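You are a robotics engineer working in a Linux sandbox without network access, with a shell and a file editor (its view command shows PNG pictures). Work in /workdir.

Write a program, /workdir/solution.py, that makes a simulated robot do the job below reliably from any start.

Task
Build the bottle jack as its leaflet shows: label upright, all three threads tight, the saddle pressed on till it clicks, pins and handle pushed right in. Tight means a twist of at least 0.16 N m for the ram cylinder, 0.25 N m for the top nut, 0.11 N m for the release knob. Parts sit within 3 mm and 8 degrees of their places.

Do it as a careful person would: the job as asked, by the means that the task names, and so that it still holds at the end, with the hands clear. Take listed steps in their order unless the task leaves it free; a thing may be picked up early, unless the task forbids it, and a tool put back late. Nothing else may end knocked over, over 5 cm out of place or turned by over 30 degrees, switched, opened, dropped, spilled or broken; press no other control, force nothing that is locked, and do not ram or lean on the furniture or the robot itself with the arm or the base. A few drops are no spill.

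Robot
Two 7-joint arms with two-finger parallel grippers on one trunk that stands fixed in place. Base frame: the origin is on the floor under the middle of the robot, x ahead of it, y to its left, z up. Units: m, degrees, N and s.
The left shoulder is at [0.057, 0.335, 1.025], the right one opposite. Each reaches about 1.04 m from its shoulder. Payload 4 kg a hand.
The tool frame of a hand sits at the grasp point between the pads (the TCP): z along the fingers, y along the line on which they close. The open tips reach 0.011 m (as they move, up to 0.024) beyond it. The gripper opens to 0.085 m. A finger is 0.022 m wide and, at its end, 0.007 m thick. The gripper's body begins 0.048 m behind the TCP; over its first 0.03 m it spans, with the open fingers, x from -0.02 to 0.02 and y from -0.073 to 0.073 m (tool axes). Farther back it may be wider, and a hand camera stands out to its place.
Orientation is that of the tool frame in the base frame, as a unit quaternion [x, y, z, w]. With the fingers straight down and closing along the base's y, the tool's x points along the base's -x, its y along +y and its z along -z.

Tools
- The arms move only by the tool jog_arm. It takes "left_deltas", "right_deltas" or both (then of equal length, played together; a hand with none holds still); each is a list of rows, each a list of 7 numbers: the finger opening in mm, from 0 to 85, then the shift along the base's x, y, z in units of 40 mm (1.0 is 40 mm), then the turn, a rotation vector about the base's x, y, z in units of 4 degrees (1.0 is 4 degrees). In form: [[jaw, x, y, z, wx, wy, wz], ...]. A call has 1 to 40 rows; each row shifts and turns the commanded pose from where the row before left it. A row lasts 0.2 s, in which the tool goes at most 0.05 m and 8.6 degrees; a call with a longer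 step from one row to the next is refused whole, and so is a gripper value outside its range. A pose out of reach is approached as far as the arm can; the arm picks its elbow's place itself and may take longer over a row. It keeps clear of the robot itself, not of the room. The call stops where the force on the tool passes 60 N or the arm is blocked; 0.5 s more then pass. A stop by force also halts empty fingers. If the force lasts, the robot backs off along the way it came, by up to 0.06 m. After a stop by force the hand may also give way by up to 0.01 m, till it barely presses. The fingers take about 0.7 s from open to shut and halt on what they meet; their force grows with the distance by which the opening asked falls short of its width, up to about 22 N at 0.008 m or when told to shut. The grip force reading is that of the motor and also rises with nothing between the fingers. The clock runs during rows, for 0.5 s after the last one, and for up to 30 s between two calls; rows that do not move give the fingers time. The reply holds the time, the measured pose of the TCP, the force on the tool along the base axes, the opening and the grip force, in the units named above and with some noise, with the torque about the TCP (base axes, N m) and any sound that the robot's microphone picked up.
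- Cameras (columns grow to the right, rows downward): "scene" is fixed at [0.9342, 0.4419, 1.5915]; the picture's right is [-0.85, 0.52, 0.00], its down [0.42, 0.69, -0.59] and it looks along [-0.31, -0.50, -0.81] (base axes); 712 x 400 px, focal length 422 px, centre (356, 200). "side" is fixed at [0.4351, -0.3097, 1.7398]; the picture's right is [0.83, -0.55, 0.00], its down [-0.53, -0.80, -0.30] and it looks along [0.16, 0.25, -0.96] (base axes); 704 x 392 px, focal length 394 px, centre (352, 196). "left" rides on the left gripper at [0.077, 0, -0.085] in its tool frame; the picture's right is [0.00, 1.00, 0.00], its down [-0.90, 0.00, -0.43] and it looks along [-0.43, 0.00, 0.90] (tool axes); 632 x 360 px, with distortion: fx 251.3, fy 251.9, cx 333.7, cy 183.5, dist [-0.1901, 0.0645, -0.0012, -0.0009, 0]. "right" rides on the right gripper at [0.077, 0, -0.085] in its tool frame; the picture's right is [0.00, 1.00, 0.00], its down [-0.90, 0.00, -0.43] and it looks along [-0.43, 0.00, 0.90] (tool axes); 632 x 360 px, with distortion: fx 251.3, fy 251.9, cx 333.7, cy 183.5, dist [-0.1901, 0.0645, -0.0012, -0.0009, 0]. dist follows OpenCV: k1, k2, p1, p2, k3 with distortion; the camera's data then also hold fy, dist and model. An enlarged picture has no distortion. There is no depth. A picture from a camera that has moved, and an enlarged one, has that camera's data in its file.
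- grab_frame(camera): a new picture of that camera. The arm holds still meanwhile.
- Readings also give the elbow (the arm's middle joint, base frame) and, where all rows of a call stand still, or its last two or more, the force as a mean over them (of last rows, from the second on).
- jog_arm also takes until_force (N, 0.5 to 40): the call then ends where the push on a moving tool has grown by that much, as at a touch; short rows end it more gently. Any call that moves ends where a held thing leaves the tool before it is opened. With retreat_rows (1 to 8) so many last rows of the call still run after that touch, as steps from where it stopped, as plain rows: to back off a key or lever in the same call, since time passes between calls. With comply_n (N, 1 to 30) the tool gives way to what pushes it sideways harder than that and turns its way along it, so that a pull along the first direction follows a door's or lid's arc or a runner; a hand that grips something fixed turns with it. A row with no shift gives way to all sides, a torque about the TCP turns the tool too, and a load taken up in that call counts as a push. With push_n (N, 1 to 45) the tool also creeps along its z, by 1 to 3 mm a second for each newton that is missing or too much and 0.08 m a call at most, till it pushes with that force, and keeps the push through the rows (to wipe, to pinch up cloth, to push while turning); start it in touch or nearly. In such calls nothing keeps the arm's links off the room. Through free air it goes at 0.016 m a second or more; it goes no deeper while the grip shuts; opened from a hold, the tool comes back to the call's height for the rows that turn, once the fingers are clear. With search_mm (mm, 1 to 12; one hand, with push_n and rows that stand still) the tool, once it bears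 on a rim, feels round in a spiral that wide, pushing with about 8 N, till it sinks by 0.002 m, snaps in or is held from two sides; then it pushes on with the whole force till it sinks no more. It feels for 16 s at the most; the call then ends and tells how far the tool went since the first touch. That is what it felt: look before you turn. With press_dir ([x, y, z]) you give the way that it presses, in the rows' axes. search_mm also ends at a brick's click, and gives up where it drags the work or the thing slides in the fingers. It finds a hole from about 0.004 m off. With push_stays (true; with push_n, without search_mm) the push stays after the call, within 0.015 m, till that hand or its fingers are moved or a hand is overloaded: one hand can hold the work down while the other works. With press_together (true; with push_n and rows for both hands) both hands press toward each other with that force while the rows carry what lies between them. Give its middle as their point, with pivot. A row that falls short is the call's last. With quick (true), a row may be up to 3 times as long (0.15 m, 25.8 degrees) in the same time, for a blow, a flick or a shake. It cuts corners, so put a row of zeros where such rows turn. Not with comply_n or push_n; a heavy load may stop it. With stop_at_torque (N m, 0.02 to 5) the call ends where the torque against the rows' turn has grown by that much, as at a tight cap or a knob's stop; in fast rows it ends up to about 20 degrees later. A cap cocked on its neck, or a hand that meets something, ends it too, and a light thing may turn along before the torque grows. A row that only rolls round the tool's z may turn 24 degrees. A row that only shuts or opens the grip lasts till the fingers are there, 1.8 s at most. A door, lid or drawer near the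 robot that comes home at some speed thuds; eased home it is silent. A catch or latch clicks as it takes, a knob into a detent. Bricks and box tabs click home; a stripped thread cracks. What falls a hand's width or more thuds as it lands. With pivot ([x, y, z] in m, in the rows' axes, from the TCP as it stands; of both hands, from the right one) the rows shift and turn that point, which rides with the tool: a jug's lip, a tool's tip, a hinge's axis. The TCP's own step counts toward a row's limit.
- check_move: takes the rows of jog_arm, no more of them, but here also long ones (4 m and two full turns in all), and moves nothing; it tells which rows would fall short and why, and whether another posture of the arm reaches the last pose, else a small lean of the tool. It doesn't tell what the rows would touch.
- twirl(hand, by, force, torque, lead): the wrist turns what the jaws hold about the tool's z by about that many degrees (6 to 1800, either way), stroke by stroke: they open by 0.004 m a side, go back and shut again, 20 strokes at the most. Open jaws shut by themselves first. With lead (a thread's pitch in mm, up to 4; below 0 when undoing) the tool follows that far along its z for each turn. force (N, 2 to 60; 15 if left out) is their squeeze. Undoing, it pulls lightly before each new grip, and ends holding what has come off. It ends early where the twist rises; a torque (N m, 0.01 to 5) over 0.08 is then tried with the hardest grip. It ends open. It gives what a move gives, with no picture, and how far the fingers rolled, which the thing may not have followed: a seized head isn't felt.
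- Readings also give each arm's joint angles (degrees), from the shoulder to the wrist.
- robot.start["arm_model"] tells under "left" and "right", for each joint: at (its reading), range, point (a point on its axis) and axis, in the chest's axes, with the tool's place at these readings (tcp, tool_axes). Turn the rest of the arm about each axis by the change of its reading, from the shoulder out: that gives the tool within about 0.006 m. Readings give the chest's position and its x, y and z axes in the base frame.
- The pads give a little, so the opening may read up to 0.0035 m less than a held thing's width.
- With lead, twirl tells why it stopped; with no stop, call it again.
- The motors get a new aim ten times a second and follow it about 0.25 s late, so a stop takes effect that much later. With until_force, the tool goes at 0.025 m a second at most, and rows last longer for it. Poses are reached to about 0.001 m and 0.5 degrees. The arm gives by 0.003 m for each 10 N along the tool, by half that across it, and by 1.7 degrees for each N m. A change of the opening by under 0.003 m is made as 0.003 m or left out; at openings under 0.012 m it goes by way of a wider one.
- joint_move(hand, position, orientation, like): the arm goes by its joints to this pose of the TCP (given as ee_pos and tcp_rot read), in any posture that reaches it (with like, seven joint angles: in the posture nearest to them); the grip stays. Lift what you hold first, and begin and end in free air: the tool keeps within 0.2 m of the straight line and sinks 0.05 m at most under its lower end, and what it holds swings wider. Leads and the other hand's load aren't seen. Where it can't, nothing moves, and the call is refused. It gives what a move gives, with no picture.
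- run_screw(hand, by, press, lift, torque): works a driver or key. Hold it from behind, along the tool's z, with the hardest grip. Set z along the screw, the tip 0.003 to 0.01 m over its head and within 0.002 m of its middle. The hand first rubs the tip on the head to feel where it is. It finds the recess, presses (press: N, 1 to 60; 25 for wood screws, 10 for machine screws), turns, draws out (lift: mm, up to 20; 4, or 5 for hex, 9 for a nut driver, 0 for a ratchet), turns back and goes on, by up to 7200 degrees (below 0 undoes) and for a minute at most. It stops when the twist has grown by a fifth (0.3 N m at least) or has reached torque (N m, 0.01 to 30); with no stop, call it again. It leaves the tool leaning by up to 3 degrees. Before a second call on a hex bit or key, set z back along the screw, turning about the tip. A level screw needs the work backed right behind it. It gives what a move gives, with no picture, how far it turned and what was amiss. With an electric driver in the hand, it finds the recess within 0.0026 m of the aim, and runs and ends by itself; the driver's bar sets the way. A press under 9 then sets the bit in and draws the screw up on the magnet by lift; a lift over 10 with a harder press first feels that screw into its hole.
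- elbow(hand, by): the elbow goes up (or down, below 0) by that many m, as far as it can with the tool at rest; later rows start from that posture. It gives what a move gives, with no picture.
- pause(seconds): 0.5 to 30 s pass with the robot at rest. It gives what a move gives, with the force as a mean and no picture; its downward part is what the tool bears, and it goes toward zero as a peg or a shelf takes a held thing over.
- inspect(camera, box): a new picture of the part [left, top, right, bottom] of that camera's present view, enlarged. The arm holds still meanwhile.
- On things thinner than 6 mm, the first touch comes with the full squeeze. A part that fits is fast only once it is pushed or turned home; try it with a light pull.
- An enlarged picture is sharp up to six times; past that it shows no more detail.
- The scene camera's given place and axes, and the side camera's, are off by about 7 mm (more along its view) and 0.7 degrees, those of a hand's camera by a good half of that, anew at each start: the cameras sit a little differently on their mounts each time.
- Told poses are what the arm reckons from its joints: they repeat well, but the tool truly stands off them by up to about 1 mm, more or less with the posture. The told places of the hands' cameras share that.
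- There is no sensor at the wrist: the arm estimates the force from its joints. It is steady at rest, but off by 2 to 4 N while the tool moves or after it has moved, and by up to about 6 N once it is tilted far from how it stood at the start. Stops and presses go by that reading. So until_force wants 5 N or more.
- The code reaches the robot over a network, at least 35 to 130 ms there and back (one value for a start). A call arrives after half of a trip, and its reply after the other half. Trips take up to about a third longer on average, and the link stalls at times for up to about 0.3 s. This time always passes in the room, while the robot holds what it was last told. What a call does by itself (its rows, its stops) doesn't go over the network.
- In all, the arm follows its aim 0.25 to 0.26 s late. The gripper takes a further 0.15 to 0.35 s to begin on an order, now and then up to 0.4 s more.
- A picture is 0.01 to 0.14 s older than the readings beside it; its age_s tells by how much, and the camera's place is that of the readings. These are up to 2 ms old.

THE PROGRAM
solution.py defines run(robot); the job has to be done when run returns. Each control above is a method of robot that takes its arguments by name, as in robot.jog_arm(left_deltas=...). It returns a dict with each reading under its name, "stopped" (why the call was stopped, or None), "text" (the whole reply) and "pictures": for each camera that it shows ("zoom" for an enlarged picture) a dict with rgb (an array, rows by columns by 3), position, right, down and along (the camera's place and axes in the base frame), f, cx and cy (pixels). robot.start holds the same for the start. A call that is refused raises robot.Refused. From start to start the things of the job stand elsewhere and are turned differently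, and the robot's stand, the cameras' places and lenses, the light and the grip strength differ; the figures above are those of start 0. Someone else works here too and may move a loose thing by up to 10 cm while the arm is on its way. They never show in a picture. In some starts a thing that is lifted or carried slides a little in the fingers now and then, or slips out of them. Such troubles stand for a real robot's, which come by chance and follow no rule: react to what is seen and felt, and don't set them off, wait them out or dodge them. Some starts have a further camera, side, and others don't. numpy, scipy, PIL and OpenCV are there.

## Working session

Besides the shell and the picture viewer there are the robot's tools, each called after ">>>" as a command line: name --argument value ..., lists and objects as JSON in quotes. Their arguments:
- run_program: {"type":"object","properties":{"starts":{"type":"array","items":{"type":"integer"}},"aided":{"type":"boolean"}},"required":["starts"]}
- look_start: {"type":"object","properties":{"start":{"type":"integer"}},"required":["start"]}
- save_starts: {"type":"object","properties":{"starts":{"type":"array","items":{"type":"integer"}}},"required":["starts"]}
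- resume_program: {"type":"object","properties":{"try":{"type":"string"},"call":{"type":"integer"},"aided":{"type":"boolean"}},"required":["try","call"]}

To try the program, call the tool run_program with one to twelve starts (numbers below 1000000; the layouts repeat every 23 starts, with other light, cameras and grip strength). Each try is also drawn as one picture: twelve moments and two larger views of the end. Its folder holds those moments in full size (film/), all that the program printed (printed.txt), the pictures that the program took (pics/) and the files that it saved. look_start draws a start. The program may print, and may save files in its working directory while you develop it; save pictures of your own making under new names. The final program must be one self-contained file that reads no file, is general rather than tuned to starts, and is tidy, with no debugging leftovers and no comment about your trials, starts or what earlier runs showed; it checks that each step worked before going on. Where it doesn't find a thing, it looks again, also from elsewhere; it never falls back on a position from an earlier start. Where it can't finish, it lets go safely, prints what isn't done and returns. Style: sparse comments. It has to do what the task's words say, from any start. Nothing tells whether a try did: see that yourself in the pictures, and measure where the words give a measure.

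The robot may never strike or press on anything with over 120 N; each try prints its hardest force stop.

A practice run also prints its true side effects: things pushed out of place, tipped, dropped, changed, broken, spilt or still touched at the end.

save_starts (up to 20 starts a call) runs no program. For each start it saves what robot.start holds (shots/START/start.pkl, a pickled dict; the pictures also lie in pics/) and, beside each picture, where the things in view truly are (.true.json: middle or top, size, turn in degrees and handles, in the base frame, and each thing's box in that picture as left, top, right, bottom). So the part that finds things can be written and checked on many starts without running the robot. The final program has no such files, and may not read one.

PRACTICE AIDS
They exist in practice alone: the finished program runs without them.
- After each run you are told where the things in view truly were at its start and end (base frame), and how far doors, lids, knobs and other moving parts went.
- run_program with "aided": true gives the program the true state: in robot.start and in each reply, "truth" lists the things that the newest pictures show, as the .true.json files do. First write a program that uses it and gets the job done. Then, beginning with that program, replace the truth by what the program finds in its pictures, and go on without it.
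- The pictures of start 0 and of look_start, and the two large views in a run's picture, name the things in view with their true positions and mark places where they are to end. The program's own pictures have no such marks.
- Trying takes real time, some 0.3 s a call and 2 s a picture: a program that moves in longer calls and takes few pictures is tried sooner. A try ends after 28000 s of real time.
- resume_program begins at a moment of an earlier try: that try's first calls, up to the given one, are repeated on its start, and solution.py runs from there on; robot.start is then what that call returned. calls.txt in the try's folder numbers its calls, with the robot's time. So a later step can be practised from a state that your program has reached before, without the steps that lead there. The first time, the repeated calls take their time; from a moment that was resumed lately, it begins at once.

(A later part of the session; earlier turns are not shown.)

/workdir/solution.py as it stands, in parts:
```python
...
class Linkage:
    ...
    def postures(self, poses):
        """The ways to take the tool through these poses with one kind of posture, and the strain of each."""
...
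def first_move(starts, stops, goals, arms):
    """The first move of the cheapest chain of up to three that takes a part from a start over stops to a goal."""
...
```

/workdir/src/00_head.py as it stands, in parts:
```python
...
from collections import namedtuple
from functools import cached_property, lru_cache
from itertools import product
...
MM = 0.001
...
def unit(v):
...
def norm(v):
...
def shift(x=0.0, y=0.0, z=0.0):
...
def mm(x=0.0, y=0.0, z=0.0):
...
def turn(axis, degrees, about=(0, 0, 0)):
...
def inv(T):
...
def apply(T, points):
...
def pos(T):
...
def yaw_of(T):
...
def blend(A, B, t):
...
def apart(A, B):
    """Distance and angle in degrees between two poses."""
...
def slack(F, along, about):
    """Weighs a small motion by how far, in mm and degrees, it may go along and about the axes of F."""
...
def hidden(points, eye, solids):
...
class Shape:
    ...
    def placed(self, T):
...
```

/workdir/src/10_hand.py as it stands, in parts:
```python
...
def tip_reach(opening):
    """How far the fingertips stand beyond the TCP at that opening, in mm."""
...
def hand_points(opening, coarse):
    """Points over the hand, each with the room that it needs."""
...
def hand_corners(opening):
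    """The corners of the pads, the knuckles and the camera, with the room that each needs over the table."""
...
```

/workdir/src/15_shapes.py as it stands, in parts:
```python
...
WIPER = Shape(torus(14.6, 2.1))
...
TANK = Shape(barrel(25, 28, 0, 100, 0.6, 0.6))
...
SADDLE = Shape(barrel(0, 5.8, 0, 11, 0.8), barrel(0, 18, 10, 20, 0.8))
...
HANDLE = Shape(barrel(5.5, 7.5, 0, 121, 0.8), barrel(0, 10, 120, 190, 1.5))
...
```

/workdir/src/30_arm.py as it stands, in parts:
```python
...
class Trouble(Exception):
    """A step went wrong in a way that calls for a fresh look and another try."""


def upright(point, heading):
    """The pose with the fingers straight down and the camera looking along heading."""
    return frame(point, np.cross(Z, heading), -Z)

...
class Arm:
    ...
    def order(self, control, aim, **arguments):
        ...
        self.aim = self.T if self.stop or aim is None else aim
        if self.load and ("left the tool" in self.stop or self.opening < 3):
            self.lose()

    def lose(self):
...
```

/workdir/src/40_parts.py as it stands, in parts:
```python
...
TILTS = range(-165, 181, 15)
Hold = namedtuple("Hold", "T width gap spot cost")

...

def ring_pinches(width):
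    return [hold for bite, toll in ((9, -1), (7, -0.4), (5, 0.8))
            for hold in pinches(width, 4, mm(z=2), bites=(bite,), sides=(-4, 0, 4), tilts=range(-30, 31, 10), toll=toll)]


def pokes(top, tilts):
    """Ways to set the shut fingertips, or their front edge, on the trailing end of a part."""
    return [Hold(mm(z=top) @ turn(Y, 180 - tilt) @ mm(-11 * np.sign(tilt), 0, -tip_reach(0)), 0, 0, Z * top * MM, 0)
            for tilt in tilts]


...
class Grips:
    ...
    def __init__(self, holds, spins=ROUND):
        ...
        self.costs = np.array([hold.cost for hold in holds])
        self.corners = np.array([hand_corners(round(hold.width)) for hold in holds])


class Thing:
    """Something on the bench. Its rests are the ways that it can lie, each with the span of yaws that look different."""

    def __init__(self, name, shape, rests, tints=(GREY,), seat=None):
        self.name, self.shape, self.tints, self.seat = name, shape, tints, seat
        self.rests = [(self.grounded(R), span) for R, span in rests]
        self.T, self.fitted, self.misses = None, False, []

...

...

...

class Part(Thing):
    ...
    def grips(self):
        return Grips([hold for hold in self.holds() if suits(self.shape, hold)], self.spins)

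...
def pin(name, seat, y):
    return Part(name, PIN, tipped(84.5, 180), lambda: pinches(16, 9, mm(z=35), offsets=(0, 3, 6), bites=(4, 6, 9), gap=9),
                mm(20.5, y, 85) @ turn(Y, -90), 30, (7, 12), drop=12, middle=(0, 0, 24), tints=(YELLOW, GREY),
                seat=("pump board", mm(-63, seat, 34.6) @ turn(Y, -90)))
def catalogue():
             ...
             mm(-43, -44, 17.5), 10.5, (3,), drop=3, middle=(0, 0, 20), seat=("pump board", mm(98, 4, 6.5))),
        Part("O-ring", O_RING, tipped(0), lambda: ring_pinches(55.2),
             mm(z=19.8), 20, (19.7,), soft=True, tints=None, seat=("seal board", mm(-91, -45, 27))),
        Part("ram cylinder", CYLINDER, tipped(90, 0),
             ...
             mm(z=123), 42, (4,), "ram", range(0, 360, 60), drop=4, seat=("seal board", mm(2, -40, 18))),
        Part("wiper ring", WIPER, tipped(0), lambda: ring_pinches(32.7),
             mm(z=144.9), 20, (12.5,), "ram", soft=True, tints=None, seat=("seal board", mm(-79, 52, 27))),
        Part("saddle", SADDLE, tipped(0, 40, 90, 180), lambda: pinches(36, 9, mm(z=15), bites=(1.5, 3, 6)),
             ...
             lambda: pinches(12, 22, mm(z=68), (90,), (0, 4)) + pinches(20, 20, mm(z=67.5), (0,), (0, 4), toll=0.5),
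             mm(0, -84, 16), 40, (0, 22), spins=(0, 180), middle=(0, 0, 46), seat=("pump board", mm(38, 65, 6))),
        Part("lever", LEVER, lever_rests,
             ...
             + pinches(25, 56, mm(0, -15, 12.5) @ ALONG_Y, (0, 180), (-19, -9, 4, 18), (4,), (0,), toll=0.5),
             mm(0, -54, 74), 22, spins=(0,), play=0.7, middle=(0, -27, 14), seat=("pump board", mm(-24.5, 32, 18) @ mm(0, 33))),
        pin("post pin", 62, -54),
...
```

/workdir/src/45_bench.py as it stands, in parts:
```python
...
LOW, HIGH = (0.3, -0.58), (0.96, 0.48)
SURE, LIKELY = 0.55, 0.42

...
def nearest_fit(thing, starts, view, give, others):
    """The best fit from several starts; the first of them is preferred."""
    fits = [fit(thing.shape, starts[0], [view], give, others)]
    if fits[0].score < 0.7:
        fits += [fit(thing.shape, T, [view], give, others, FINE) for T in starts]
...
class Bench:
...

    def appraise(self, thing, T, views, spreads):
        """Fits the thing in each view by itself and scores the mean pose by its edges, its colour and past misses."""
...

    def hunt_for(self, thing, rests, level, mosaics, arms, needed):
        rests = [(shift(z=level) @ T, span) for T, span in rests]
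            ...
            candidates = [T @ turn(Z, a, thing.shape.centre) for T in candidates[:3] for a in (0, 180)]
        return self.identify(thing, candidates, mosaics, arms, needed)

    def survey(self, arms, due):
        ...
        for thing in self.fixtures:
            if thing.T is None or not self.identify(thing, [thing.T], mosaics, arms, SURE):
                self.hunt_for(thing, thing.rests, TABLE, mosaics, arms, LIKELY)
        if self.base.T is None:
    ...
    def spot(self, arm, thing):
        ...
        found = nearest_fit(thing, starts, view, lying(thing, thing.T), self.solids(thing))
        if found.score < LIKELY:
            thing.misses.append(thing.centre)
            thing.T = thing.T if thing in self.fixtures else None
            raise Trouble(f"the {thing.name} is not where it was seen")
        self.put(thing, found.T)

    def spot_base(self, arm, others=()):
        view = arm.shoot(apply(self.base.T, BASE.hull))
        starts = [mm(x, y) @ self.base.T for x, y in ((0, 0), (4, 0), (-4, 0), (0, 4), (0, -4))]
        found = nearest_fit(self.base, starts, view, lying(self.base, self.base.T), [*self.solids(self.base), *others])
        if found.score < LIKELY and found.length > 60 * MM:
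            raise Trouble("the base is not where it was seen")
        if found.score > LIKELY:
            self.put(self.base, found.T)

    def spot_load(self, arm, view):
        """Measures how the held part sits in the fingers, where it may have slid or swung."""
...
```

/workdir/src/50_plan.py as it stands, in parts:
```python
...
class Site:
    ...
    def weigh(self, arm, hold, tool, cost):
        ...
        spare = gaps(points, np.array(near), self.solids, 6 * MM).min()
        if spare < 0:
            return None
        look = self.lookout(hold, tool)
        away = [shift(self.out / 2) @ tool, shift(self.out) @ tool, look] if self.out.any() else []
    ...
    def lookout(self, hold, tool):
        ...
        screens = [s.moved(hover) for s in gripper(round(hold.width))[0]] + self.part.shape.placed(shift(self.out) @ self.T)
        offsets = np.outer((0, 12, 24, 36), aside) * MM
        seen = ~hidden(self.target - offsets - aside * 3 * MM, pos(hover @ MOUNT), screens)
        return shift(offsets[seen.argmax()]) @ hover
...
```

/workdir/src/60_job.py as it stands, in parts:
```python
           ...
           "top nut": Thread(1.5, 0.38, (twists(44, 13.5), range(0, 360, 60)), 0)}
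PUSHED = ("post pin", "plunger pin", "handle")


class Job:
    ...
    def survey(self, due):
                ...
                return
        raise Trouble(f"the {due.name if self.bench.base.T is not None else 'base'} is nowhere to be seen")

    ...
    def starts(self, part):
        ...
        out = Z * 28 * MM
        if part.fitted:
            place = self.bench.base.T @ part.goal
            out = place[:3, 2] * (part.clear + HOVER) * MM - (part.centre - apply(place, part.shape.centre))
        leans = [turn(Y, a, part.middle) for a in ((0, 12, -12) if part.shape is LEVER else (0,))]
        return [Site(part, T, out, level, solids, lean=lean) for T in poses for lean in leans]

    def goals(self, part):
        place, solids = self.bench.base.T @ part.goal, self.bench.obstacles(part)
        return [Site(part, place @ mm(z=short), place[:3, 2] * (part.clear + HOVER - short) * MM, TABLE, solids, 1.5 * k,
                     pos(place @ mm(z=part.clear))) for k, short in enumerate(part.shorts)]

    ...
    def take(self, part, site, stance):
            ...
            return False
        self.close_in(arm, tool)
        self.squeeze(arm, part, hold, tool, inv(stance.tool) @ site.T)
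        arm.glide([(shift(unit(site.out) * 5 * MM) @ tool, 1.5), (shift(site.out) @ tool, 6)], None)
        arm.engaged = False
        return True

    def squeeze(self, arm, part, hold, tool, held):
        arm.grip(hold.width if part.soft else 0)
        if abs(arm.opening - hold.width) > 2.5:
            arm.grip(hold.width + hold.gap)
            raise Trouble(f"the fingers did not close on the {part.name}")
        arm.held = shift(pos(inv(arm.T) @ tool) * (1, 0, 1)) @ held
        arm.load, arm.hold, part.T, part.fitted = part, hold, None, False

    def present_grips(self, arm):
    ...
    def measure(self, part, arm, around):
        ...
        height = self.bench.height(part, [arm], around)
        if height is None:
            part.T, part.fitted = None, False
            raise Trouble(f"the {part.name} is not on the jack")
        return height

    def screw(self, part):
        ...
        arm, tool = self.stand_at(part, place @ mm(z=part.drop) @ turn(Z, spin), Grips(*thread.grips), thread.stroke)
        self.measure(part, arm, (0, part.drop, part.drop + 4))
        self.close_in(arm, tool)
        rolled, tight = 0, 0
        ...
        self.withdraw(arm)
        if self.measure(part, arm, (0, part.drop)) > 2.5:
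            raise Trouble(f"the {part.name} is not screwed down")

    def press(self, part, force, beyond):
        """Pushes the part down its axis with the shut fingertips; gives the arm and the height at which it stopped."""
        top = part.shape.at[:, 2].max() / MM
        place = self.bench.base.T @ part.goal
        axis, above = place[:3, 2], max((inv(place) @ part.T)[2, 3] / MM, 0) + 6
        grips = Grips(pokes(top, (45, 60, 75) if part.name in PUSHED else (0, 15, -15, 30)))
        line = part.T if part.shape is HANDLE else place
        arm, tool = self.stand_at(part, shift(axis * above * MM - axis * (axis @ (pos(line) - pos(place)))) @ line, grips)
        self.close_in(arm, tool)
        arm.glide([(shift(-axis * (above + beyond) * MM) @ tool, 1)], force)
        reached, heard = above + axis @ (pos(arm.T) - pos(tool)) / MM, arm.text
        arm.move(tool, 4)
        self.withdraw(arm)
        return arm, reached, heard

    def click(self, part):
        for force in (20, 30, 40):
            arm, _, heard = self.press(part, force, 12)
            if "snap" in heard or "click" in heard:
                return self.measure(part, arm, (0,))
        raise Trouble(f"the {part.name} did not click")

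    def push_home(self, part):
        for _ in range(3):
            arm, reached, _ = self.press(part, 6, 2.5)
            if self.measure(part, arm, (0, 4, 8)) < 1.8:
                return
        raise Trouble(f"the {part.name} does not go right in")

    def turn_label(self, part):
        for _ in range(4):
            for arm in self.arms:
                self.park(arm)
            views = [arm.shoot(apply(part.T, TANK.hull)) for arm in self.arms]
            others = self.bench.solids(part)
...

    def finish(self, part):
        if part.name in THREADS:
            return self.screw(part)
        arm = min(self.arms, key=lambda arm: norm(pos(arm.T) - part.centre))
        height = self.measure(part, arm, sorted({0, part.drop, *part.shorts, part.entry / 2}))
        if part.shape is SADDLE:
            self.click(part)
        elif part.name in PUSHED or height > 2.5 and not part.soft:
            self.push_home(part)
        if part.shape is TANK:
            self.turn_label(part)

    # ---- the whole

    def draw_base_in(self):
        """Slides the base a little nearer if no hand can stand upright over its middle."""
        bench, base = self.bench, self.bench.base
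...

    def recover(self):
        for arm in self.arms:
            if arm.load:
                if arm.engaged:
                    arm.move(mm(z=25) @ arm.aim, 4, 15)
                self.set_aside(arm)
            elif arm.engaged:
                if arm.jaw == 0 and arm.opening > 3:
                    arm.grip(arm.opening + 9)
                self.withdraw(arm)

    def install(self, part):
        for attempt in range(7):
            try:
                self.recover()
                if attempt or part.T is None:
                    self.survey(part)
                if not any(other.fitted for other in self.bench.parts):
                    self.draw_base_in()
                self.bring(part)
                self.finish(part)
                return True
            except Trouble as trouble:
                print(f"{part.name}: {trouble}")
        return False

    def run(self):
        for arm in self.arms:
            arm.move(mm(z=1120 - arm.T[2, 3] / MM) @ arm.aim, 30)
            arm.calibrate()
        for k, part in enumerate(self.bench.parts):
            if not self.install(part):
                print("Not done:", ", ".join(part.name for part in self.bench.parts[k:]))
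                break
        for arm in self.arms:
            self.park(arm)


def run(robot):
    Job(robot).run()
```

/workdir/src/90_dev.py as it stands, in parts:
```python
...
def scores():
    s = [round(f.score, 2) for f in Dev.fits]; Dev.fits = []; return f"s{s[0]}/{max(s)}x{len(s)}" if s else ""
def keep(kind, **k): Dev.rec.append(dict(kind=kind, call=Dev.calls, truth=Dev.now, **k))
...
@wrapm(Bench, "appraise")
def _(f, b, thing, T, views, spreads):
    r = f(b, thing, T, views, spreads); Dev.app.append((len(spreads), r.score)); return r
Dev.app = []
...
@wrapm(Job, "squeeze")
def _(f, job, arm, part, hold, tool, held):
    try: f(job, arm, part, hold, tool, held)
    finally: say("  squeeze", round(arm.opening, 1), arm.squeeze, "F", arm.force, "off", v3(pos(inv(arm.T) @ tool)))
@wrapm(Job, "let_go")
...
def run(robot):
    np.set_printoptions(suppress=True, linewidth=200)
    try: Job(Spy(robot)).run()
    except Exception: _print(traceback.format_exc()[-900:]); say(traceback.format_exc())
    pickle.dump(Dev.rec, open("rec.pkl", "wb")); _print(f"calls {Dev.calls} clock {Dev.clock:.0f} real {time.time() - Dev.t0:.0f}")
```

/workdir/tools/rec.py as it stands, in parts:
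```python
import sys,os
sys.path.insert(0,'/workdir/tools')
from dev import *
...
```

```bash
cd /workdir && cp -r src src_047 && cat > tools/ed.py <<'EOF'
def sub(f,*pairs):
    p='/workdir/src/'+f; s=open(p).read()
    for a,b in zip(pairs[::2],pairs[1::2]):
        assert s.count(a)==1,(f,s.count(a),a[:80]); s=s.replace(a,b)
    open(p,'w').write(s)
def between(f,a,b,new):
    p='/workdir/src/'+f; s=open(p).read(); assert s.count(a)==1,(f,s.count(a),a)
    i=s.index(a); j=s.index(b,i+1) if b else len(s); open(p,'w').write(s[:i]+new+s[j:])
EOF
cat > /tmp/e.py <<'EOF'
import sys; sys.path.insert(0,'/workdir/tools')
from ed import *
sub('30_arm.py',
'''    """A step went wrong in a way that calls for a fresh look and another try."""
''','''    """A step went wrong in a way that calls for a fresh look and another try."""


class Stuck(Exception):
    """The job cannot go on."""
''',
'''        if self.load and ("left the tool" in self.stop or self.opening < 3):
            self.lose()
''','''        if self.load and "left the tool" in self.stop:
            self.opening = self.robot.pause(seconds=1)[f"{self.name}_opening"] / MM
        if self.load and not self.load.soft and self.opening < 3:
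            self.lose()
''')
sub('40_parts.py',
'Hold = namedtuple("Hold", "T width gap spot cost")','Hold = namedtuple("Hold", "T width gap spot cost ask dip", defaults=(0, 0))',
'''def ring_pinches(width):
    return [hold for bite, toll in ((9, -1), (7, -0.4), (5, 0.8))
            for hold in pinches(width, 4, mm(z=2), bites=(bite,), sides=(-4, 0, 4), tilts=range(-30, 31, 10), toll=toll)]


def pokes(top, tilts):
    """Ways to set the shut fingertips, or their front edge, on the trailing end of a part."""
    return [Hold(mm(z=top) @ turn(Y, 180 - tilt) @ mm(-11 * np.sign(tilt), 0, -tip_reach(0)), 0, 0, Z * top * MM, 0)
            for tilt in tilts]
''','''def ring_pinches(width, wall, off_centre):
    """A ring on a pedestal is pinched lightly across; one that lies flat by its wall, with the tips dipped to the top."""
    across = [hold._replace(ask=width) for bite, toll in ((9, -1), (7, -0.4), (5, 0.8))
              for hold in pinches(width, 4, mm(z=2), bites=(bite,), sides=(-4, 0, 4), tilts=range(-30, 31, 10), toll=toll)]
    return across + [Hold(mm(0, y, 2.8 + tip_reach(wall)) @ turn(Y, 180), wall, 17.5 - wall, Y * y * MM, 2.5, dip=3)
                     for y in (off_centre, -off_centre)]


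def pokes(top, tilts, opening=0):
    """Ways to set the fingertips, or their front edge, on the trailing end of a part."""
    return [Hold(mm(z=top) @ turn(Y, 180 - tilt) @ mm(-11 * np.sign(tilt), 0, -tip_reach(opening)), opening, 0, Z * top * MM, 0)
            for tilt in tilts]
''',
'''    """Something on the bench. Its rests are the ways that it can lie, each with the span of yaws that look different."""

    def __init__(self, name, shape, rests, tints=(GREY,), seat=None):
        self.name, self.shape, self.tints, self.seat = name, shape, tints, seat
''','''    """Something on the bench. Its rests are the ways that it can lie, each with the span of yaws that look different.
    A fit has to score more than bar to tell it from its empty seat."""

    def __init__(self, name, shape, rests, tints=(GREY,), seat=None, bar=0.36):
        self.name, self.shape, self.tints, self.seat, self.bar = name, shape, tints, seat, bar
''',
'''if suits(self.shape, hold)], self.spins)''','''if self.soft or suits(self.shape, hold)], self.spins)''',
'''middle=(0, 0, 24), tints=(YELLOW, GREY),''','''middle=(0, 0, 24), tints=(YELLOW, GREY), bar=0.48,''',
'''ring_pinches(55.2),
             mm(z=19.8), 20, (19.7,), soft=True, tints=None,''','''ring_pinches(55.2, 6, 24.7),
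             mm(z=19.8), 20, (19.7,), soft=True, tints=None, bar=0.52,''',
'''ring_pinches(32.7),
             mm(z=144.9), 20, (12.5,), "ram", soft=True, tints=None,''','''ring_pinches(32.7, 9.5, 12.5),
             mm(z=144.9), 20, (12.5, 21), "ram", soft=True, tints=None, bar=0.52,''',
'''spins=(0, 180), middle=(0, 0, 46), seat=''','''spins=(0, 180), middle=(0, 0, 46), tints=(GREY, YELLOW),
             seat=''',
'''mm(0, -54, 74), 22, spins=(0,), play=0.7, middle=(0, -27, 14), seat=("pump board", mm(-24.5, 32, 18) @ mm(0, 33))),''',
'''mm(0, -54, 74), 22, (0,), "plunger", (0,), play=0.7, middle=(0, -27, 14), seat=("pump board", mm(-24.5, 65, 18))),''')

sub('45_bench.py','SURE, LIKELY = 0.55, 0.42','SURE, LIKELY, FAINT = 0.55, 0.42, 0.36')
between('45_bench.py','    def appraise(','    def hunt_for(','''    def appraise(self, thing, T, views, spreads, tints=None):
        """Fits the thing in each view by itself and scores the mean pose by its edges, its colour and past misses."""
        others = self.solids(thing)
        fits = [fit(thing.shape, T, [view], lying(thing, T), others, spreads) for view in views]
        weights = np.array([f.length for f in fits]) + 1e-9
        score = np.average([f.score for f in fits], weights=weights)
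        trust = weights * np.array([f.score + 0.01 for f in fits]) ** 4
        T = blend(fits[0].T, fits[-1].T, trust[-1] / trust.sum())
        if tints:
            shares = []
            for f, view in zip(fits, views):
                skin = apply(f.T, thing.shape.hull)
                shows = view.inside(view.project(skin)[0]) & ~hidden(skin, view.eye, thing.shape.placed(f.T) + view.screens + others)
                shares += list(np.isin(view.tints(skin[shows]), tints)) if shows.any() else []
            score *= min(0.3 + np.mean(shares or [0]), 1)
        misses = sum(norm(miss - apply(T, thing.shape.centre)) < 10 * MM for miss in thing.misses)
        return Fit(T, score * 0.8 ** misses, weights.sum())

    def claim(self, thing, mosaics):
        for view in mosaics:
            view.claim(thing.shape, self.appraise(thing, thing.T, [view], (2, 1)).T, self.solids(thing))

    def stays(self, thing, mosaics):
        """Whether the thing plainly is where it was last seen."""
        if thing.T is None:
            return False
        found = self.appraise(thing, thing.T, mosaics, (3, 1.6, 0.9))
        if found.score < 0.5 or norm(apply(found.T, thing.shape.centre) - thing.centre) > 5 * MM:
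            return False
        self.claim(thing, mosaics)
        return True

    def identify(self, thing, candidates, mosaics, arms, needed, tints=None):
        """Takes the candidate that enlarged pictures bear out best, if one is good enough."""
        ranked = sorted((self.appraise(thing, T, mosaics, (3, 1.6, 0.9), tints) for T in candidates), key=lambda f: -f.score)
        best = None
        for rough in ranked[:4]:
            if rough.score < 0.25 or best and best.score > rough.score - 0.05:
                break
            views = mosaics if thing in self.fixtures else [arm.shoot(apply(rough.T, thing.shape.hull), 6) for arm in arms]
            found = rough if thing in self.fixtures else self.appraise(thing, rough.T, views, (2, 1, 0.6, 0.4), tints)
            if found.score > (best.score if best else max(needed, thing.bar)):
                best, seen = found, views
        if best:
            self.put(thing, label_pose(best.T, seen, self.solids(thing))[0] if thing.shape is TANK else best.T)
            self.claim(thing, mosaics)
        return bool(best)

''')
sub('45_bench.py',
'return self.identify(thing, candidates, mosaics, arms, needed)','return self.identify(thing, candidates, mosaics, arms, needed, thing.tints)',
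'''            if thing.T is None or not self.identify(thing, [thing.T], mosaics, arms, SURE):
''','''            if not self.stays(thing, mosaics):
''',
'''            if part.fitted:
                for view in mosaics:
                    view.claim(part.shape, part.T, self.solids(part))
                continue
            board, seat = self.things[part.seat[0]].T, part.seat[1]
            places = ([] if part.T is None else [part.T]) + ([] if board is None else [board @ seat])
            if not self.identify(part, places, mosaics, arms):
                part.T = None
                missing.append(part)
''','''            if part.fitted:
                self.claim(part, mosaics)
            elif part is due or not self.stays(part, mosaics):
                board, seat = self.things[part.seat[0]].T, part.seat[1]
                places = ([] if part.T is None else [part.T]) + ([] if board is None else [board @ seat])
                if not self.identify(part, places, mosaics, arms, LIKELY):
                    part.T = None
                    missing.append(part)
''',
'''        if found.score < LIKELY:
            thing.misses.append(thing.centre)
            thing.T = thing.T if thing in self.fixtures else None
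            raise Trouble(f"the {thing.name} is not where it was seen")
        self.put(thing, found.T)
''','''        if found.score < thing.bar:
            thing.misses.append(thing.centre)
            thing.T = None
            raise Trouble(f"the {thing.name} is not where it was seen")
        thing.T = found.T
''',
'''        starts = [mm(x, y) @ self.base.T for x, y in ((0, 0), (4, 0), (-4, 0), (0, 4), (0, -4))]
        found = nearest_fit(self.base, starts, view, lying(self.base, self.base.T), [*self.solids(self.base), *others])
        if found.score < LIKELY and found.length > 60 * MM:
''','''        flat = shift(*self.base.T[:2, 3], TABLE) @ turn(Z, yaw_of(self.base.T))
        starts = [mm(x, y) @ flat for x, y in ((0, 0), (4, 0), (-4, 0), (0, 4), (0, -4))]
        give = slack(flat @ mm(0, -34, 20), (3, 3, 0.5), (0.2, 0.2, 3))
        found = nearest_fit(self.base, starts, view, give, [*self.solids(self.base), *others])
        if found.score < FAINT and found.length > 60 * MM:
''',
'''        if found.score > LIKELY:
            arm.held = inv(arm.T) @ found.T
        return found.score > LIKELY
''','''        if found.score < (part.bar if part.soft else FAINT):
            return False
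        arm.held = inv(arm.T) @ found.T
        return True
''',
'''        if found.score < LIKELY:
            return None
        part.T = found.T
''','''        if found.score < (part.bar if part.soft else FAINT):
            return None
        part.T = found.T
''',
'''    fits = [fit(thing.shape, starts[0], [view], give, others)]
    if fits[0].score < 0.7:''','''    fits = [fit(thing.shape, starts[0], [view], give, others)]
    if fits[0].score < 0.65:''')

sub('50_plan.py',
'''        if spare < 0:
            return None
        look =''','''        shut = gaps(hand_points(round(hold.width), False), tool[None], self.solids, 6 * MM)[0]
        if spare < 0 or shut < (-0.9 if self.part.soft else 0.5) * MM:
            return None
        look =''',
'''        offsets = np.outer((0, 12, 24, 36), aside) * MM
''','''        offsets = np.r_[np.outer((0, 12, 24, 36), aside), np.outer((26, -26), np.cross(axis, aside))] * MM
''')

sub('60_job.py',
'''        raise Trouble(f"the {due.name if self.bench.base.T''','''        raise Stuck(f"the {due.name if self.bench.base.T''',
'''        self.close_in(arm, tool)
        self.squeeze(arm, part, hold, tool, inv(stance.tool) @ site.T)
        arm.glide([(shift(unit(site.out) * 5 * MM) @ tool, 1.5), (shift(site.out) @ tool, 6)], None)
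        arm.engaged = False
        return True

    def squeeze(self, arm, part, hold, tool, held):
        arm.grip(hold.width if part.soft else 0)
        if abs(arm.opening - hold.width) > 2.5:
            arm.grip(hold.width + hold.gap)
            raise Trouble(f"the fingers did not close on the {part.name}")
        arm.held = shift(pos(inv(arm.T) @ tool) * (1, 0, 1)) @ held
        arm.load, arm.hold, part.T, part.fitted = part, hold, None, False
''','''        try:
            self.close_in(arm, tool, hold.dip)
            self.squeeze(arm, part, hold)
        except Trouble:
            part.grips.shun(hold)
            raise
        arm.held = shift(pos(inv(arm.T) @ tool) * (1, 0, 1)) @ inv(stance.tool) @ site.T
        arm.load, arm.hold, lay = part, hold, part.T
        part.T, part.fitted = None, False
        arm.glide([(shift(unit(site.out) * 5 * MM) @ tool, 1.5), (shift(site.out) @ tool, 6)], None)
        arm.engaged = False
        if part.soft and not self.bench.spot_load(arm, arm.shoot(apply(arm.T @ arm.held, part.shape.hull), 14)):
            arm.load, part.T = None, lay
        return bool(arm.load)

    def squeeze(self, arm, part, hold):
        arm.grip(hold.ask)
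        if abs(arm.opening - hold.width) > (3.5 if hold.dip else 2.5):
            if arm.opening < 3:
                part.misses.append(part.centre)
            arm.grip(hold.width + hold.gap)
            raise Trouble(f"the fingers did not close on the {part.name}")
''',
'''        self.measure(part, arm, (0, part.drop, part.drop + 4))
''','''        before = self.measure(part, arm, (0, part.drop, part.drop + 4))
''',
'''        if self.measure(part, arm, (0, part.drop)) > 2.5:
''','''        arm.move(tool @ mm(z=-BACK))
        if self.measure(part, arm, (0, part.drop)) > max(2, before - part.drop / 2):
''')
between('60_job.py','    def press(','    def turn_label(','''    def press(self, part, force, beyond):
        """Pushes the part down its axis with the fingertips; gives the arm, the height reached and what was heard."""
        top = part.shape.at[:, 2].max() / MM
        place = self.bench.base.T @ part.goal
        axis, above = place[:3, 2], max((inv(place) @ part.T)[2, 3] / MM, part.soft * part.shorts[0]) + 6
        if part.soft:
            grips = Grips(pokes(top, (0,), 28 if part.shape is WIPER else 44))
        else:
            grips = Grips(pokes(top, (45, 60, 75) if part.name in PUSHED else (0, 15, -15, 30)))
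        line = part.T if part.shape is HANDLE else place
        arm, tool = self.stand_at(part, shift(axis * above * MM - axis * (axis @ (pos(line) - pos(place)))) @ line, grips)
        self.close_in(arm, tool)
        arm.glide([(shift(-axis * (above + beyond) * MM) @ tool, 1)], force)
        reached, heard = above + axis @ (pos(arm.T) - pos(tool)) / MM, arm.text
        arm.move(tool, 4)
        self.withdraw(arm)
        return arm, reached, heard

    def click(self, part):
        for force in (20, 30, 40):
            arm, _, heard = self.press(part, force, 12)
            if "snap" in heard or "click" in heard:
                return self.measure(part, arm, (0,))
        raise Trouble(f"the {part.name} did not click")

    def push_home(self, part):
        for _ in range(3):
            arm, reached, _ = self.press(part, 6, 2.5)
            height = self.measure(part, arm, (0, 4, 8))
            if height < SEATED[part.name in PUSHED] or part.name not in PUSHED and reached < 1.5:
                return
        raise Trouble(f"the {part.name} does not go right in")

''')
between('60_job.py','    def finish(','    # ---- the whole','''    def finish(self, part):
        if part.name in THREADS:
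            return self.screw(part)
        arm = min(self.arms, key=lambda arm: norm(pos(arm.T) - part.centre))
        self.bench.spot_base(arm)
        height = self.bench.height(part, [arm], sorted({0, part.drop, *part.shorts, part.entry / 2}))
        if height is None and not part.soft:
            self.miss(part)
        if part.shape is SADDLE:
            self.click(part)
        elif height is None or height > SEATED[part.name in PUSHED]:
            self.push_home(part)
        if part.shape is TANK:
            self.turn_label(part)

''')
sub('60_job.py',
'''        if height is None:
            part.T, part.fitted = None, False
            raise Trouble(f"the {part.name} is not on the jack")
        return height
''','''        return self.miss(part) if height is None else height

    def miss(self, part):
        part.T, part.fitted = None, False
        raise Trouble(f"the {part.name} is not on the jack")
''',
'''PUSHED = ("post pin", "plunger pin", "handle")
''','''PUSHED = ("post pin", "plunger pin", "handle")
SEATED = {False: 3.5, True: 1.3}
''')
between('60_job.py','    def recover(',None,'''    def recover(self):
        """Frees the hands: puts down what they hold and backs them out of the work."""
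        for arm in self.arms:
            if arm.load:
                if arm.engaged:
                    arm.move(mm(z=25) @ arm.aim, 4, 15)
                self.set_aside(arm)
            elif arm.engaged:
                if arm.jaw == 0 and arm.opening > 3:
                    arm.grip(arm.opening + 9)
                self.withdraw(arm)

    def install(self, part):
        for attempt in range(8):
            try:
                self.recover()
                if attempt or part.T is None:
                    self.survey(part)
                if not any(other.fitted for other in self.bench.parts):
                    self.draw_base_in()
                self.bring(part)
                return self.finish(part)
            except Trouble as trouble:
                print(f"{part.name}: {trouble}")
        raise Stuck(f"the {part.name} could not be fitted")

    def prepare(self):
        for arm in self.arms:
            for height in (1120, 1160, 1200):
                arm.move(mm(z=height - arm.T[2, 3] / MM) @ arm.aim, 30)
                if arm.calibrate():
                    break

    def leave(self):
        """Lets go of everything and takes the hands away."""
        with suppress(Trouble):
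            self.recover()
        for arm in self.arms:
            with suppress(Trouble):
                if arm.load:
                    arm.move(shift(z=TABLE - arm.T[2, 3]) @ arm.aim, 5, 7)
                    self.let_go(arm)
        for arm in self.arms:
            try:
                self.park(arm)
            except Trouble:
                arm.move(mm(z=100) @ arm.aim, 10, 15)

    def run(self):
        steps = self.bench.parts + [self.bench.things[name] for name in PUSHED[:2]]
        try:
            self.prepare()
            while steps:
                self.install(steps[0])
                steps.pop(0)
        except (Stuck, Trouble) as reason:
            print(f"Stopped because {reason}. Not done:", ", ".join(dict.fromkeys(part.name for part in steps)))
        self.leave()


def run(robot):
    Job(robot).run()
''')
sub('00_head.py','from functools import','from contextlib import suppress\nfrom functools import')
sub('40_parts.py','''        self.corners = np.array([hand_corners(round(hold.width)) for hold in holds])
''','''        self.corners = np.array([hand_corners(round(hold.width)) for hold in holds])

    def shun(self, failed):
        """Makes a hold that failed, and those like it, dearer."""
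        gaps = np.array([apart(hold.T, failed.T) for hold in self.holds])
        self.costs = self.costs + np.exp(-((gaps / (6 * MM, 20)) ** 2).sum(1))
''')
EOF
python3 /tmp/e.py; cat tools/fake.py | head -80; cat tools/fk.sh
```

```text
import sys,json,time,traceback; sys.path.insert(0,'tools')
from dev import *
exec(open('tools/truthmap.py').read())
class Fake:
    class Refused(Exception): pass
    def __init__(s,k):
        s.start=pickle.load(open(f'shots/{k}/start.pkl','rb')); s.r=dict(s.start); s.r['text']=''; s.time=0; s.calls=0
    def set(s,a,T,q,text=''):
        n=a.name; s.r.update({f'{n}_ee_pos':pos(T),f'{n}_tcp_rot':Rotation.from_matrix(T[:3,:3]).as_quat(),f'{n}_joint angles':q,'text':text,'stopped':None}); s.calls+=1; return s.r
    def arm(s,n): return s.job.arms[n=='right']
    def jog_arm(s,left_deltas=None,right_deltas=None,until_force=None):
        a=s.arm('left' if left_deltas else 'right'); T=a.aim.copy(); q=a.q; rows=left_deltas or right_deltas; assert len(rows)<=40
        for r in rows:
            assert norm(r[1:4])*.04<=.05 and norm(r[4:])*4<=8.6
            p=pos(T)+np.array(r[1:4])*.04; T=from_twist(np.r_[0,0,0,np.radians(np.array(r[4:])*4)])@T; T[:3,3]=p
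            for _ in range(4):
                (t,),(P,),(A,)=a.linkage.forward(q); J=np.r_[np.cross(A,pos(t)-P).T,0.15*A.T]
                q=q+np.degrees(J.T@np.linalg.solve(J@J.T+1e-4*np.eye(6),np.r_[pos(T)-pos(t),0.15*rotvec(T[:3,:3]@t[:3,:3].T)]))
            if a.linkage.reach(T)>0.733: print('   !reach',round(a.linkage.reach(T),3))
        if (np.abs(q)>np.abs(a.linkage.range).max(1)).any(): print('   !limit',q.round())
        s.time+=0.5+0.2*len(rows); jaw=rows[-1][0]
        s.r[f'{a.name}_opening']=(jaw if jaw else s.width)*MM
        return s.set(a,T,q,'heard: snap')
    def joint_move(s,hand,position,orientation,like):
        a=s.arm(hand); T=shift(position); T[:3,:3]=Rotation.from_quat(orientation).as_matrix(); s.time+=1+np.abs(like-a.q).max()/20
        return s.set(a,T,np.array(like))
    def twirl(s,hand,**k):
        a=s.arm(hand); return s.set(a,a.T,a.q,'fingers rolled: 500 torque asked for')
def go(k):
    R=Fake(k); job=R.job=Job(R); b=job.bench; R.width=0
    tr=list({(t['name'],tuple(t['centre'])):t for f in glob.glob(f'shots/{k}/pics/*.true.json') for t in json.load(open(f))['things']}.values())
    TP=true_poses(tr,b.things)
    if 'base' not in TP: TP['base']=shift(*{0:(0.689,-0.04),1:(0.589,-0.09),2:(0.589,0.01),3:(0.589,0.01)}.get(k,(0.639,-0.04)),0.74)@mm(10,34)
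    def survey(self,arms,due):
        if self.origin is None:
            for n,T in TP.items(): self.things[n].T=T
            self.origin=self.base.T
    def height(self,part,arms,around):
        P=self.base.T@part.goal; part.T=frame(pos(P),part.T[:3,1],P[:3,2]); return 0.
    Bench.survey=survey; Bench.spot=lambda *a:None; Bench.spot_base=lambda *a:None; Bench.spot_load=lambda *a:True
    Bench.spot_place=lambda self,arm:self.base.T@arm.load.goal; Bench.height=height
    Arm.calibrate=lambda s:True; Arm.shoot=lambda *a:None; Job.turn_label=lambda *a:None
    out=[]; plan,approach=Job.plan,Job.approach
    def tl(T): return round(angle(T[:3,2],-Z))
    def p(self,part):
        t=time.time(); m=plan(self,part)
        out.append(f"{part.name.split()[-1][:4]}{'' if m.end.target is not None else '>'} {m.pick.arm.name[0]}{tl(m.pick.tool)}/{tl(m.place.tool)} {m.total:.1f}"+(f"[{time.time()-t:.0f}s]" if time.time()-t>2 else '')); return m
    def ap(self,st): R.width=st.hold.width; approach(self,st)
    class J(Job): plan=p; approach=ap
    job.__class__=J
    ins=Job.insert
    def insert(self,arm,site,stance):
        part=arm.load
        if part.shape is CYLINDER:
            g=arm.glide
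            def glide(legs,touch=10):
                if len(legs)==5: legs=[(mm(z=4.5)@T,s) for T,s in legs]
                return g(legs,touch)
            arm.glide=glide; ins(self,arm,site,stance); del arm.glide
        else: ins(self,arm,site,stance)
    J.insert=insert
    t=time.time(); job.run(); print(k,f'cpu {time.time()-t:.0f}s robot {R.time:.0f}s calls {R.calls} drag',((pos(b.base.T)-pos(b.origin))*1000).round()[:2],'|'.join(out),flush=True)
if __name__=='__main__':
    for k in map(int,sys.argv[1:]): go(k)
export OMP_NUM_THREADS=1 OPENBLAS_NUM_THREADS=1
(timeout 560 python3 tools/fake.py $1 > /tmp/f1 2>&1 &  timeout 560 python3 tools/fake.py $2 >/tmp/f2 2>&1; wait); cat /tmp/f1 /tmp/f2 | grep -v "^Not done\|^   *[~^]" | uniq -c | cut -c6-${3:-330}
```

```bash
cd /workdir && cat > /tmp/e.py <<'EOF'
import sys; sys.path.insert(0,'/workdir/tools')
from ed import *
sub('60_job.py',
'SEATED = {False: 3.5, True: 1.3}\n','',
'''            if height < SEATED[part.name in PUSHED] or part.name not in PUSHED and reached < 1.5:
''','''            if height < 1.8 if part.name in PUSHED else height < 3.5 or reached < 1.5:
''',
'''        elif height is None or height > SEATED[part.name in PUSHED]:
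''','''        elif height is None or height > 3.5 or part.name in PUSHED:
''',
'''        steps = self.bench.parts + [self.bench.things[name] for name in PUSHED[:2]]
''','''        steps = list(self.bench.parts)
''',
'''", ".join(dict.fromkeys(part.name for part in steps)))''','''", ".join(part.name for part in steps))''')
sub('90_dev.py',
'''def _(f, b, thing, T, views, spreads):
    r = f(b, thing, T, views, spreads); Dev.app.append((len(spreads), r.score)); return r''','''def _(f, b, thing, T, views, spreads, *a):
    r = f(b, thing, T, views, spreads, *a); Dev.app.append((len(spreads), float(r.score))); return r''',
'''def _(f, job, arm, part, hold, tool, held):
    try: f(job, arm, part, hold, tool, held)
    finally: say("  squeeze", round(arm.opening, 1), arm.squeeze, "F", arm.force, "off", v3(pos(inv(arm.T) @ tool)))''',
'''def _(f, job, arm, part, hold):
    Dev.grips = []
    try: f(job, arm, part, hold)
    finally: say("  squeeze", Dev.grips, "F", arm.force, "off", v3(pos(inv(arm.T) @ arm.aim)))
Dev.grips = []
@wrapm(Arm, "grip")
def _(f, arm, o):
    f(arm, o); Dev.grips.append((round(float(o), 1), round(arm.opening, 1), arm.squeeze))
RESUME = None
ARM = ("mount", "white", "jaw", "held", "hold", "engaged")
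def dump(job, part):
    b = job.bench; s = Dev.start
    d = dict(start={k: s[k] for k in ("arm_model", "chest position", "chest axes")}, lens={a.name: {**a.lens, "rgb": a.lens["rgb"].shape} for a in job.arms},
             arms=[{k: getattr(a, k) for k in ("mount", "white", "jaw", "aim")} for a in job.arms], origin=b.origin, surveys=job.surveys, part=part.name, call=Dev.calls,
             things={n: {k: v for k, v in vars(t).items() if k in ("T", "fitted", "misses", "either_end")} for n, t in b.things.items()})
    pickle.dump(d, open(f"state_{Dev.calls}.pkl", "wb"))
@wrapm(Job, "install")
def _(f, job, part):
    if Dev.skip and Dev.skip != part.name: return
    Dev.skip = None; say("INSTALL", part.name); f(job, part); Dev.done.append(part.name)
@wrapm(Job, "plan")
def _(f, job, part):
    dump(job, part); return f(job, part)
@wrapm(Job, "finish")
def _(f, job, part):
    dump(job, part); say(" finish"); return f(job, part)
@wrapm(Job, "survey")
def _(f, job, part):
    dump(job, part); return f(job, part)
Dev.skip = None; Dev.done = []
def make(robot):
    spy = Spy(robot)
    if not RESUME: Dev.start = spy.start; return Job(spy)
    import base64; d = pickle.loads(base64.b64decode(RESUME)); Dev.skip, Dev.calls = d["part"], d["call"]
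    Dev.start = spy.start = {**robot.start, **d["start"], "pictures": {n: {**l, "rgb": np.zeros(l["rgb"], np.uint8)} for n, l in d["lens"].items()}}
    job = Job(spy); job.prepare = lambda: None; job.surveys, job.bench.origin = d["surveys"], d["origin"]
    for a, v in zip(job.arms, d["arms"]): vars(a).update(v)
    for n, v in d["things"].items(): vars(job.bench.things[n]).update(v)
    return job
EXPERIMENT = None''',
'''    try: Job(Spy(robot)).run()''','''    try: (EXPERIMENT or Job.run)(make(robot))''',
'''_print(f"calls {Dev.calls} clock''','''_print(f"done {len(Dev.done)} calls {Dev.calls} clock''',
's = [round(f.score, 2) for f in Dev.fits]','s = [round(float(f.score), 2) for f in Dev.fits]')
EOF
python3 /tmp/e.py
cat > tools/mk.sh <<'EOF'
# usage: mk.sh [state.pkl|-] [experiment.py]
cd /workdir; (cat src/[0-8]*.py; head -1 tools/truthmap.py; cat src/90_dev.py
if [ -n "$1" ] && [ "$1" != "-" ]; then echo "RESUME = '$(base64 -w0 $1)'"; fi
if [ -n "$2" ]; then cat $2; fi) > solution.py; python3 -m py_compile solution.py && wc -l solution.py
EOF
mkdir -p exp; cat > exp/rings.py <<'EOF'
def EXPERIMENT(job):
    b = job.bench; job.prepare(); job.survey(b.parts[0])
    for name, asks in (("O-ring", (54.2, 54.7, 55.2)), ("wiper ring", (31.7, 32.2, 32.7))):
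        part = b.things[name]; res = {a: "" for a in asks}
        for ask in asks * 4:
            try:
                m = first_move(job.starts(part), [], job.goals(part), job.arms); arm = m.pick.arm
                st = m.pick._replace(hold=m.pick.hold._replace(ask=ask))
                if not job.take(part, m.start, st): res[ask] += "x"; continue
                low = arm.aim @ mm(z=28); o = arm.opening
                job.swing(arm, m.place.postures[:, -1], m.place.look); job.swing(arm, st.postures[:, -1], st.look)
                ok = b.spot_load(arm, arm.shoot(apply(arm.T @ arm.held, part.shape.hull), 14))
                res[ask] += f" {o:.1f}" + ("" if ok else "LOST")
                if not ok: arm.load = None; break
                tool = m.start.T @ inv(arm.held); arm.glide([(mm(z=8) @ tool, 5), (mm(z=0.5) @ tool, 1.5)], 7); job.let_go(arm); part.T = m.start.T
            except Trouble as t:
                res[ask] += f" ({t})"; arm.load = None; break
        _print(name, res)
EOF
sed -i 's/Bench.survey=survey;/Bench.survey=survey; Job.prepare=lambda s:[a.move(mm(z=1120-a.T[2,3]\/MM)@a.aim,30) for a in s.arms];/' tools/fake.py; sh tools/fk.sh "4 0" "1 14" 420; sh tools/mk.sh - exp/rings.py
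```

```text
 1 4 cpu 10s robot 646s calls 293 drag [0. 0.] knob r0/0 1.0|O-ri l0/0 0.9|cyli r45/45 2.4|tank l15/15 0.6|ram l15/15 0.6|nut l0/0 1.1|ring l0/0 1.3|sadd r0/0 1.5|plun r0/0 0.5|leve r0/0 0.6|pin r15/33 3.9[2s]|pin r0/30 3.8[3s]|hand r0/0 2.4
 8 release knob: no hand can get at the base
 1 Stopped because the release knob could not be fitted. Not done: release knob, O-ring, ram cylinder, oil tank, ram, top nut, wiper ring, saddle, plunger, lever, post pin, plunger pin, handle
 1 0 cpu 3s robot 104s calls 53 drag [0. 0.] 
 1 1 cpu 12s robot 849s calls 366 drag [0. 0.] knob r0/0 1.2|O-ri l0/0 1.0|cyli> r0/0 6.3|cyli l45/45 1.9|tank r0/0 0.7|ram l15/15 0.9|nut l0/0 1.5|ring l0/0 1.7|sadd r0/0 1.7|plun r0/0 0.5|leve r0/0 0.6|pin r0/30 3.9[3s]|pin r0/30 3.8[2s]|hand r0/0 2.2
 1 14 cpu 9s robot 710s calls 315 drag [0. 0.] knob r0/0 1.0|O-ri l0/0 1.1|cyli l30/60 2.0|tank l15/15 0.4|ram l15/15 0.6|nut r0/0 0.9|ring l0/0 1.3|sadd r0/0 1.7|plun r0/0 0.5|leve r0/0 0.6|pin r0/30 3.9|pin r0/30 3.8|hand r0/0 2.4
2046 solution.py
```

```bash
cd /workdir && cat > /tmp/e.py <<'EOF'
import sys; sys.path.insert(0,'/workdir/tools')
from ed import *
sub('50_plan.py','if spare < 0 or shut < (-0.9 if self.part.soft else 0.5) * MM:','if spare < 0 or self.out.any() and shut < (-0.9 if self.part.soft else 0.5) * MM:')
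EOF
python3 /tmp/e.py;  sh tools/fk.sh "0 2 3 5 6 7 8 9 10" "11 12 13 15 16 17 18 19" 420 | sed -E 's/knob.*leve/../'; sh tools/mk.sh - exp/rings.py
```

```text
 1 0 cpu 11s robot 820s calls 358 drag [-24. -28.] .. r15/15 1.3|pin r15/33 4.0[2s]|pin r0/30 3.8|hand r0/0 2.2
 1 2 cpu 8s robot 670s calls 300 drag [0. 0.] .. r0/0 0.6|pin r0/30 4.0|pin r0/30 4.0|hand r0/0 2.2
 1 3 cpu 12s robot 640s calls 293 drag [0. 0.] .. l0/0 1.1|pin r15/33 3.6[4s]|pin r0/30 3.8[2s]|hand r0/0 2.2
 1 5 cpu 9s robot 709s calls 318 drag [-12.  -4.] .. r0/0 0.6|pin r15/33 3.9|pin r0/30 3.8|hand r0/0 2.2
 1 6 cpu 9s robot 725s calls 323 drag [-8. 24.] .. r15/15 0.8|pin r15/33 3.6[3s]|pin r15/33 3.8|hand r0/15 2.4
 1 7 cpu 9s robot 653s calls 302 drag [  0. -32.] .. r0/0 0.6|pin r15/33 3.7[2s]|pin r15/33 3.8[2s]|hand r0/0 2.3
 1 8 cpu 11s robot 790s calls 341 drag [0. 0.] .. r0/0 0.6|pin r0/30 3.9[3s]|pin r0/30 3.8|hand r0/0 2.4
 1 9 cpu 9s robot 848s calls 360 drag [-32. -12.] .. r0/0 0.6|pin r15/33 3.8|pin r0/30 3.8|hand r0/0 2.4
 1 10 cpu 10s robot 841s calls 361 drag [-32. -12.] .. r0/0 0.6|pin r15/33 3.7|pin r0/30 3.8[2s]|hand r0/0 2.5
 1 11 cpu 9s robot 669s calls 301 drag [0. 0.] .. r0/0 0.6|pin r0/30 3.9[2s]|pin r0/30 3.8|hand r0/0 2.2
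 1 12 cpu 10s robot 782s calls 339 drag [-28. -20.] .. r0/0 0.6|pin r15/33 3.6|pin r15/33 3.8|hand r0/0 2.3
 1 13 cpu 10s robot 726s calls 322 drag [0. 0.] .. r0/0 0.6|pin r0/30 3.9[2s]|pin r0/30 3.8[2s]|hand r0/0 2.4
 1 15 cpu 9s robot 671s calls 303 drag [0. 0.] .. r0/0 0.6|pin r0/30 3.9[2s]|pin r0/30 3.8[2s]|hand r0/0 2.2
 1 16 cpu 9s robot 765s calls 338 drag [-20. -36.] .. r0/0 0.6|pin r15/33 3.8|pin r0/30 3.8|hand r0/0 2.4
 1 17 cpu 8s robot 711s calls 311 drag [0. 0.] .. r0/0 0.6|pin r0/30 3.9|pin r0/30 3.8|hand r0/0 2.2
 1 18 cpu 11s robot 788s calls 342 drag [0. 0.] .. r12/0 1.7|pin r15/33 3.7[2s]|pin r0/30 3.8[2s]|hand r0/0 2.5
 1 19 cpu 11s robot 787s calls 337 drag [0. 0.] .. r0/0 0.6|pin r15/33 3.6[4s]|pin r15/33 3.8[2s]|hand r0/0 2.0
2046 solution.py
```

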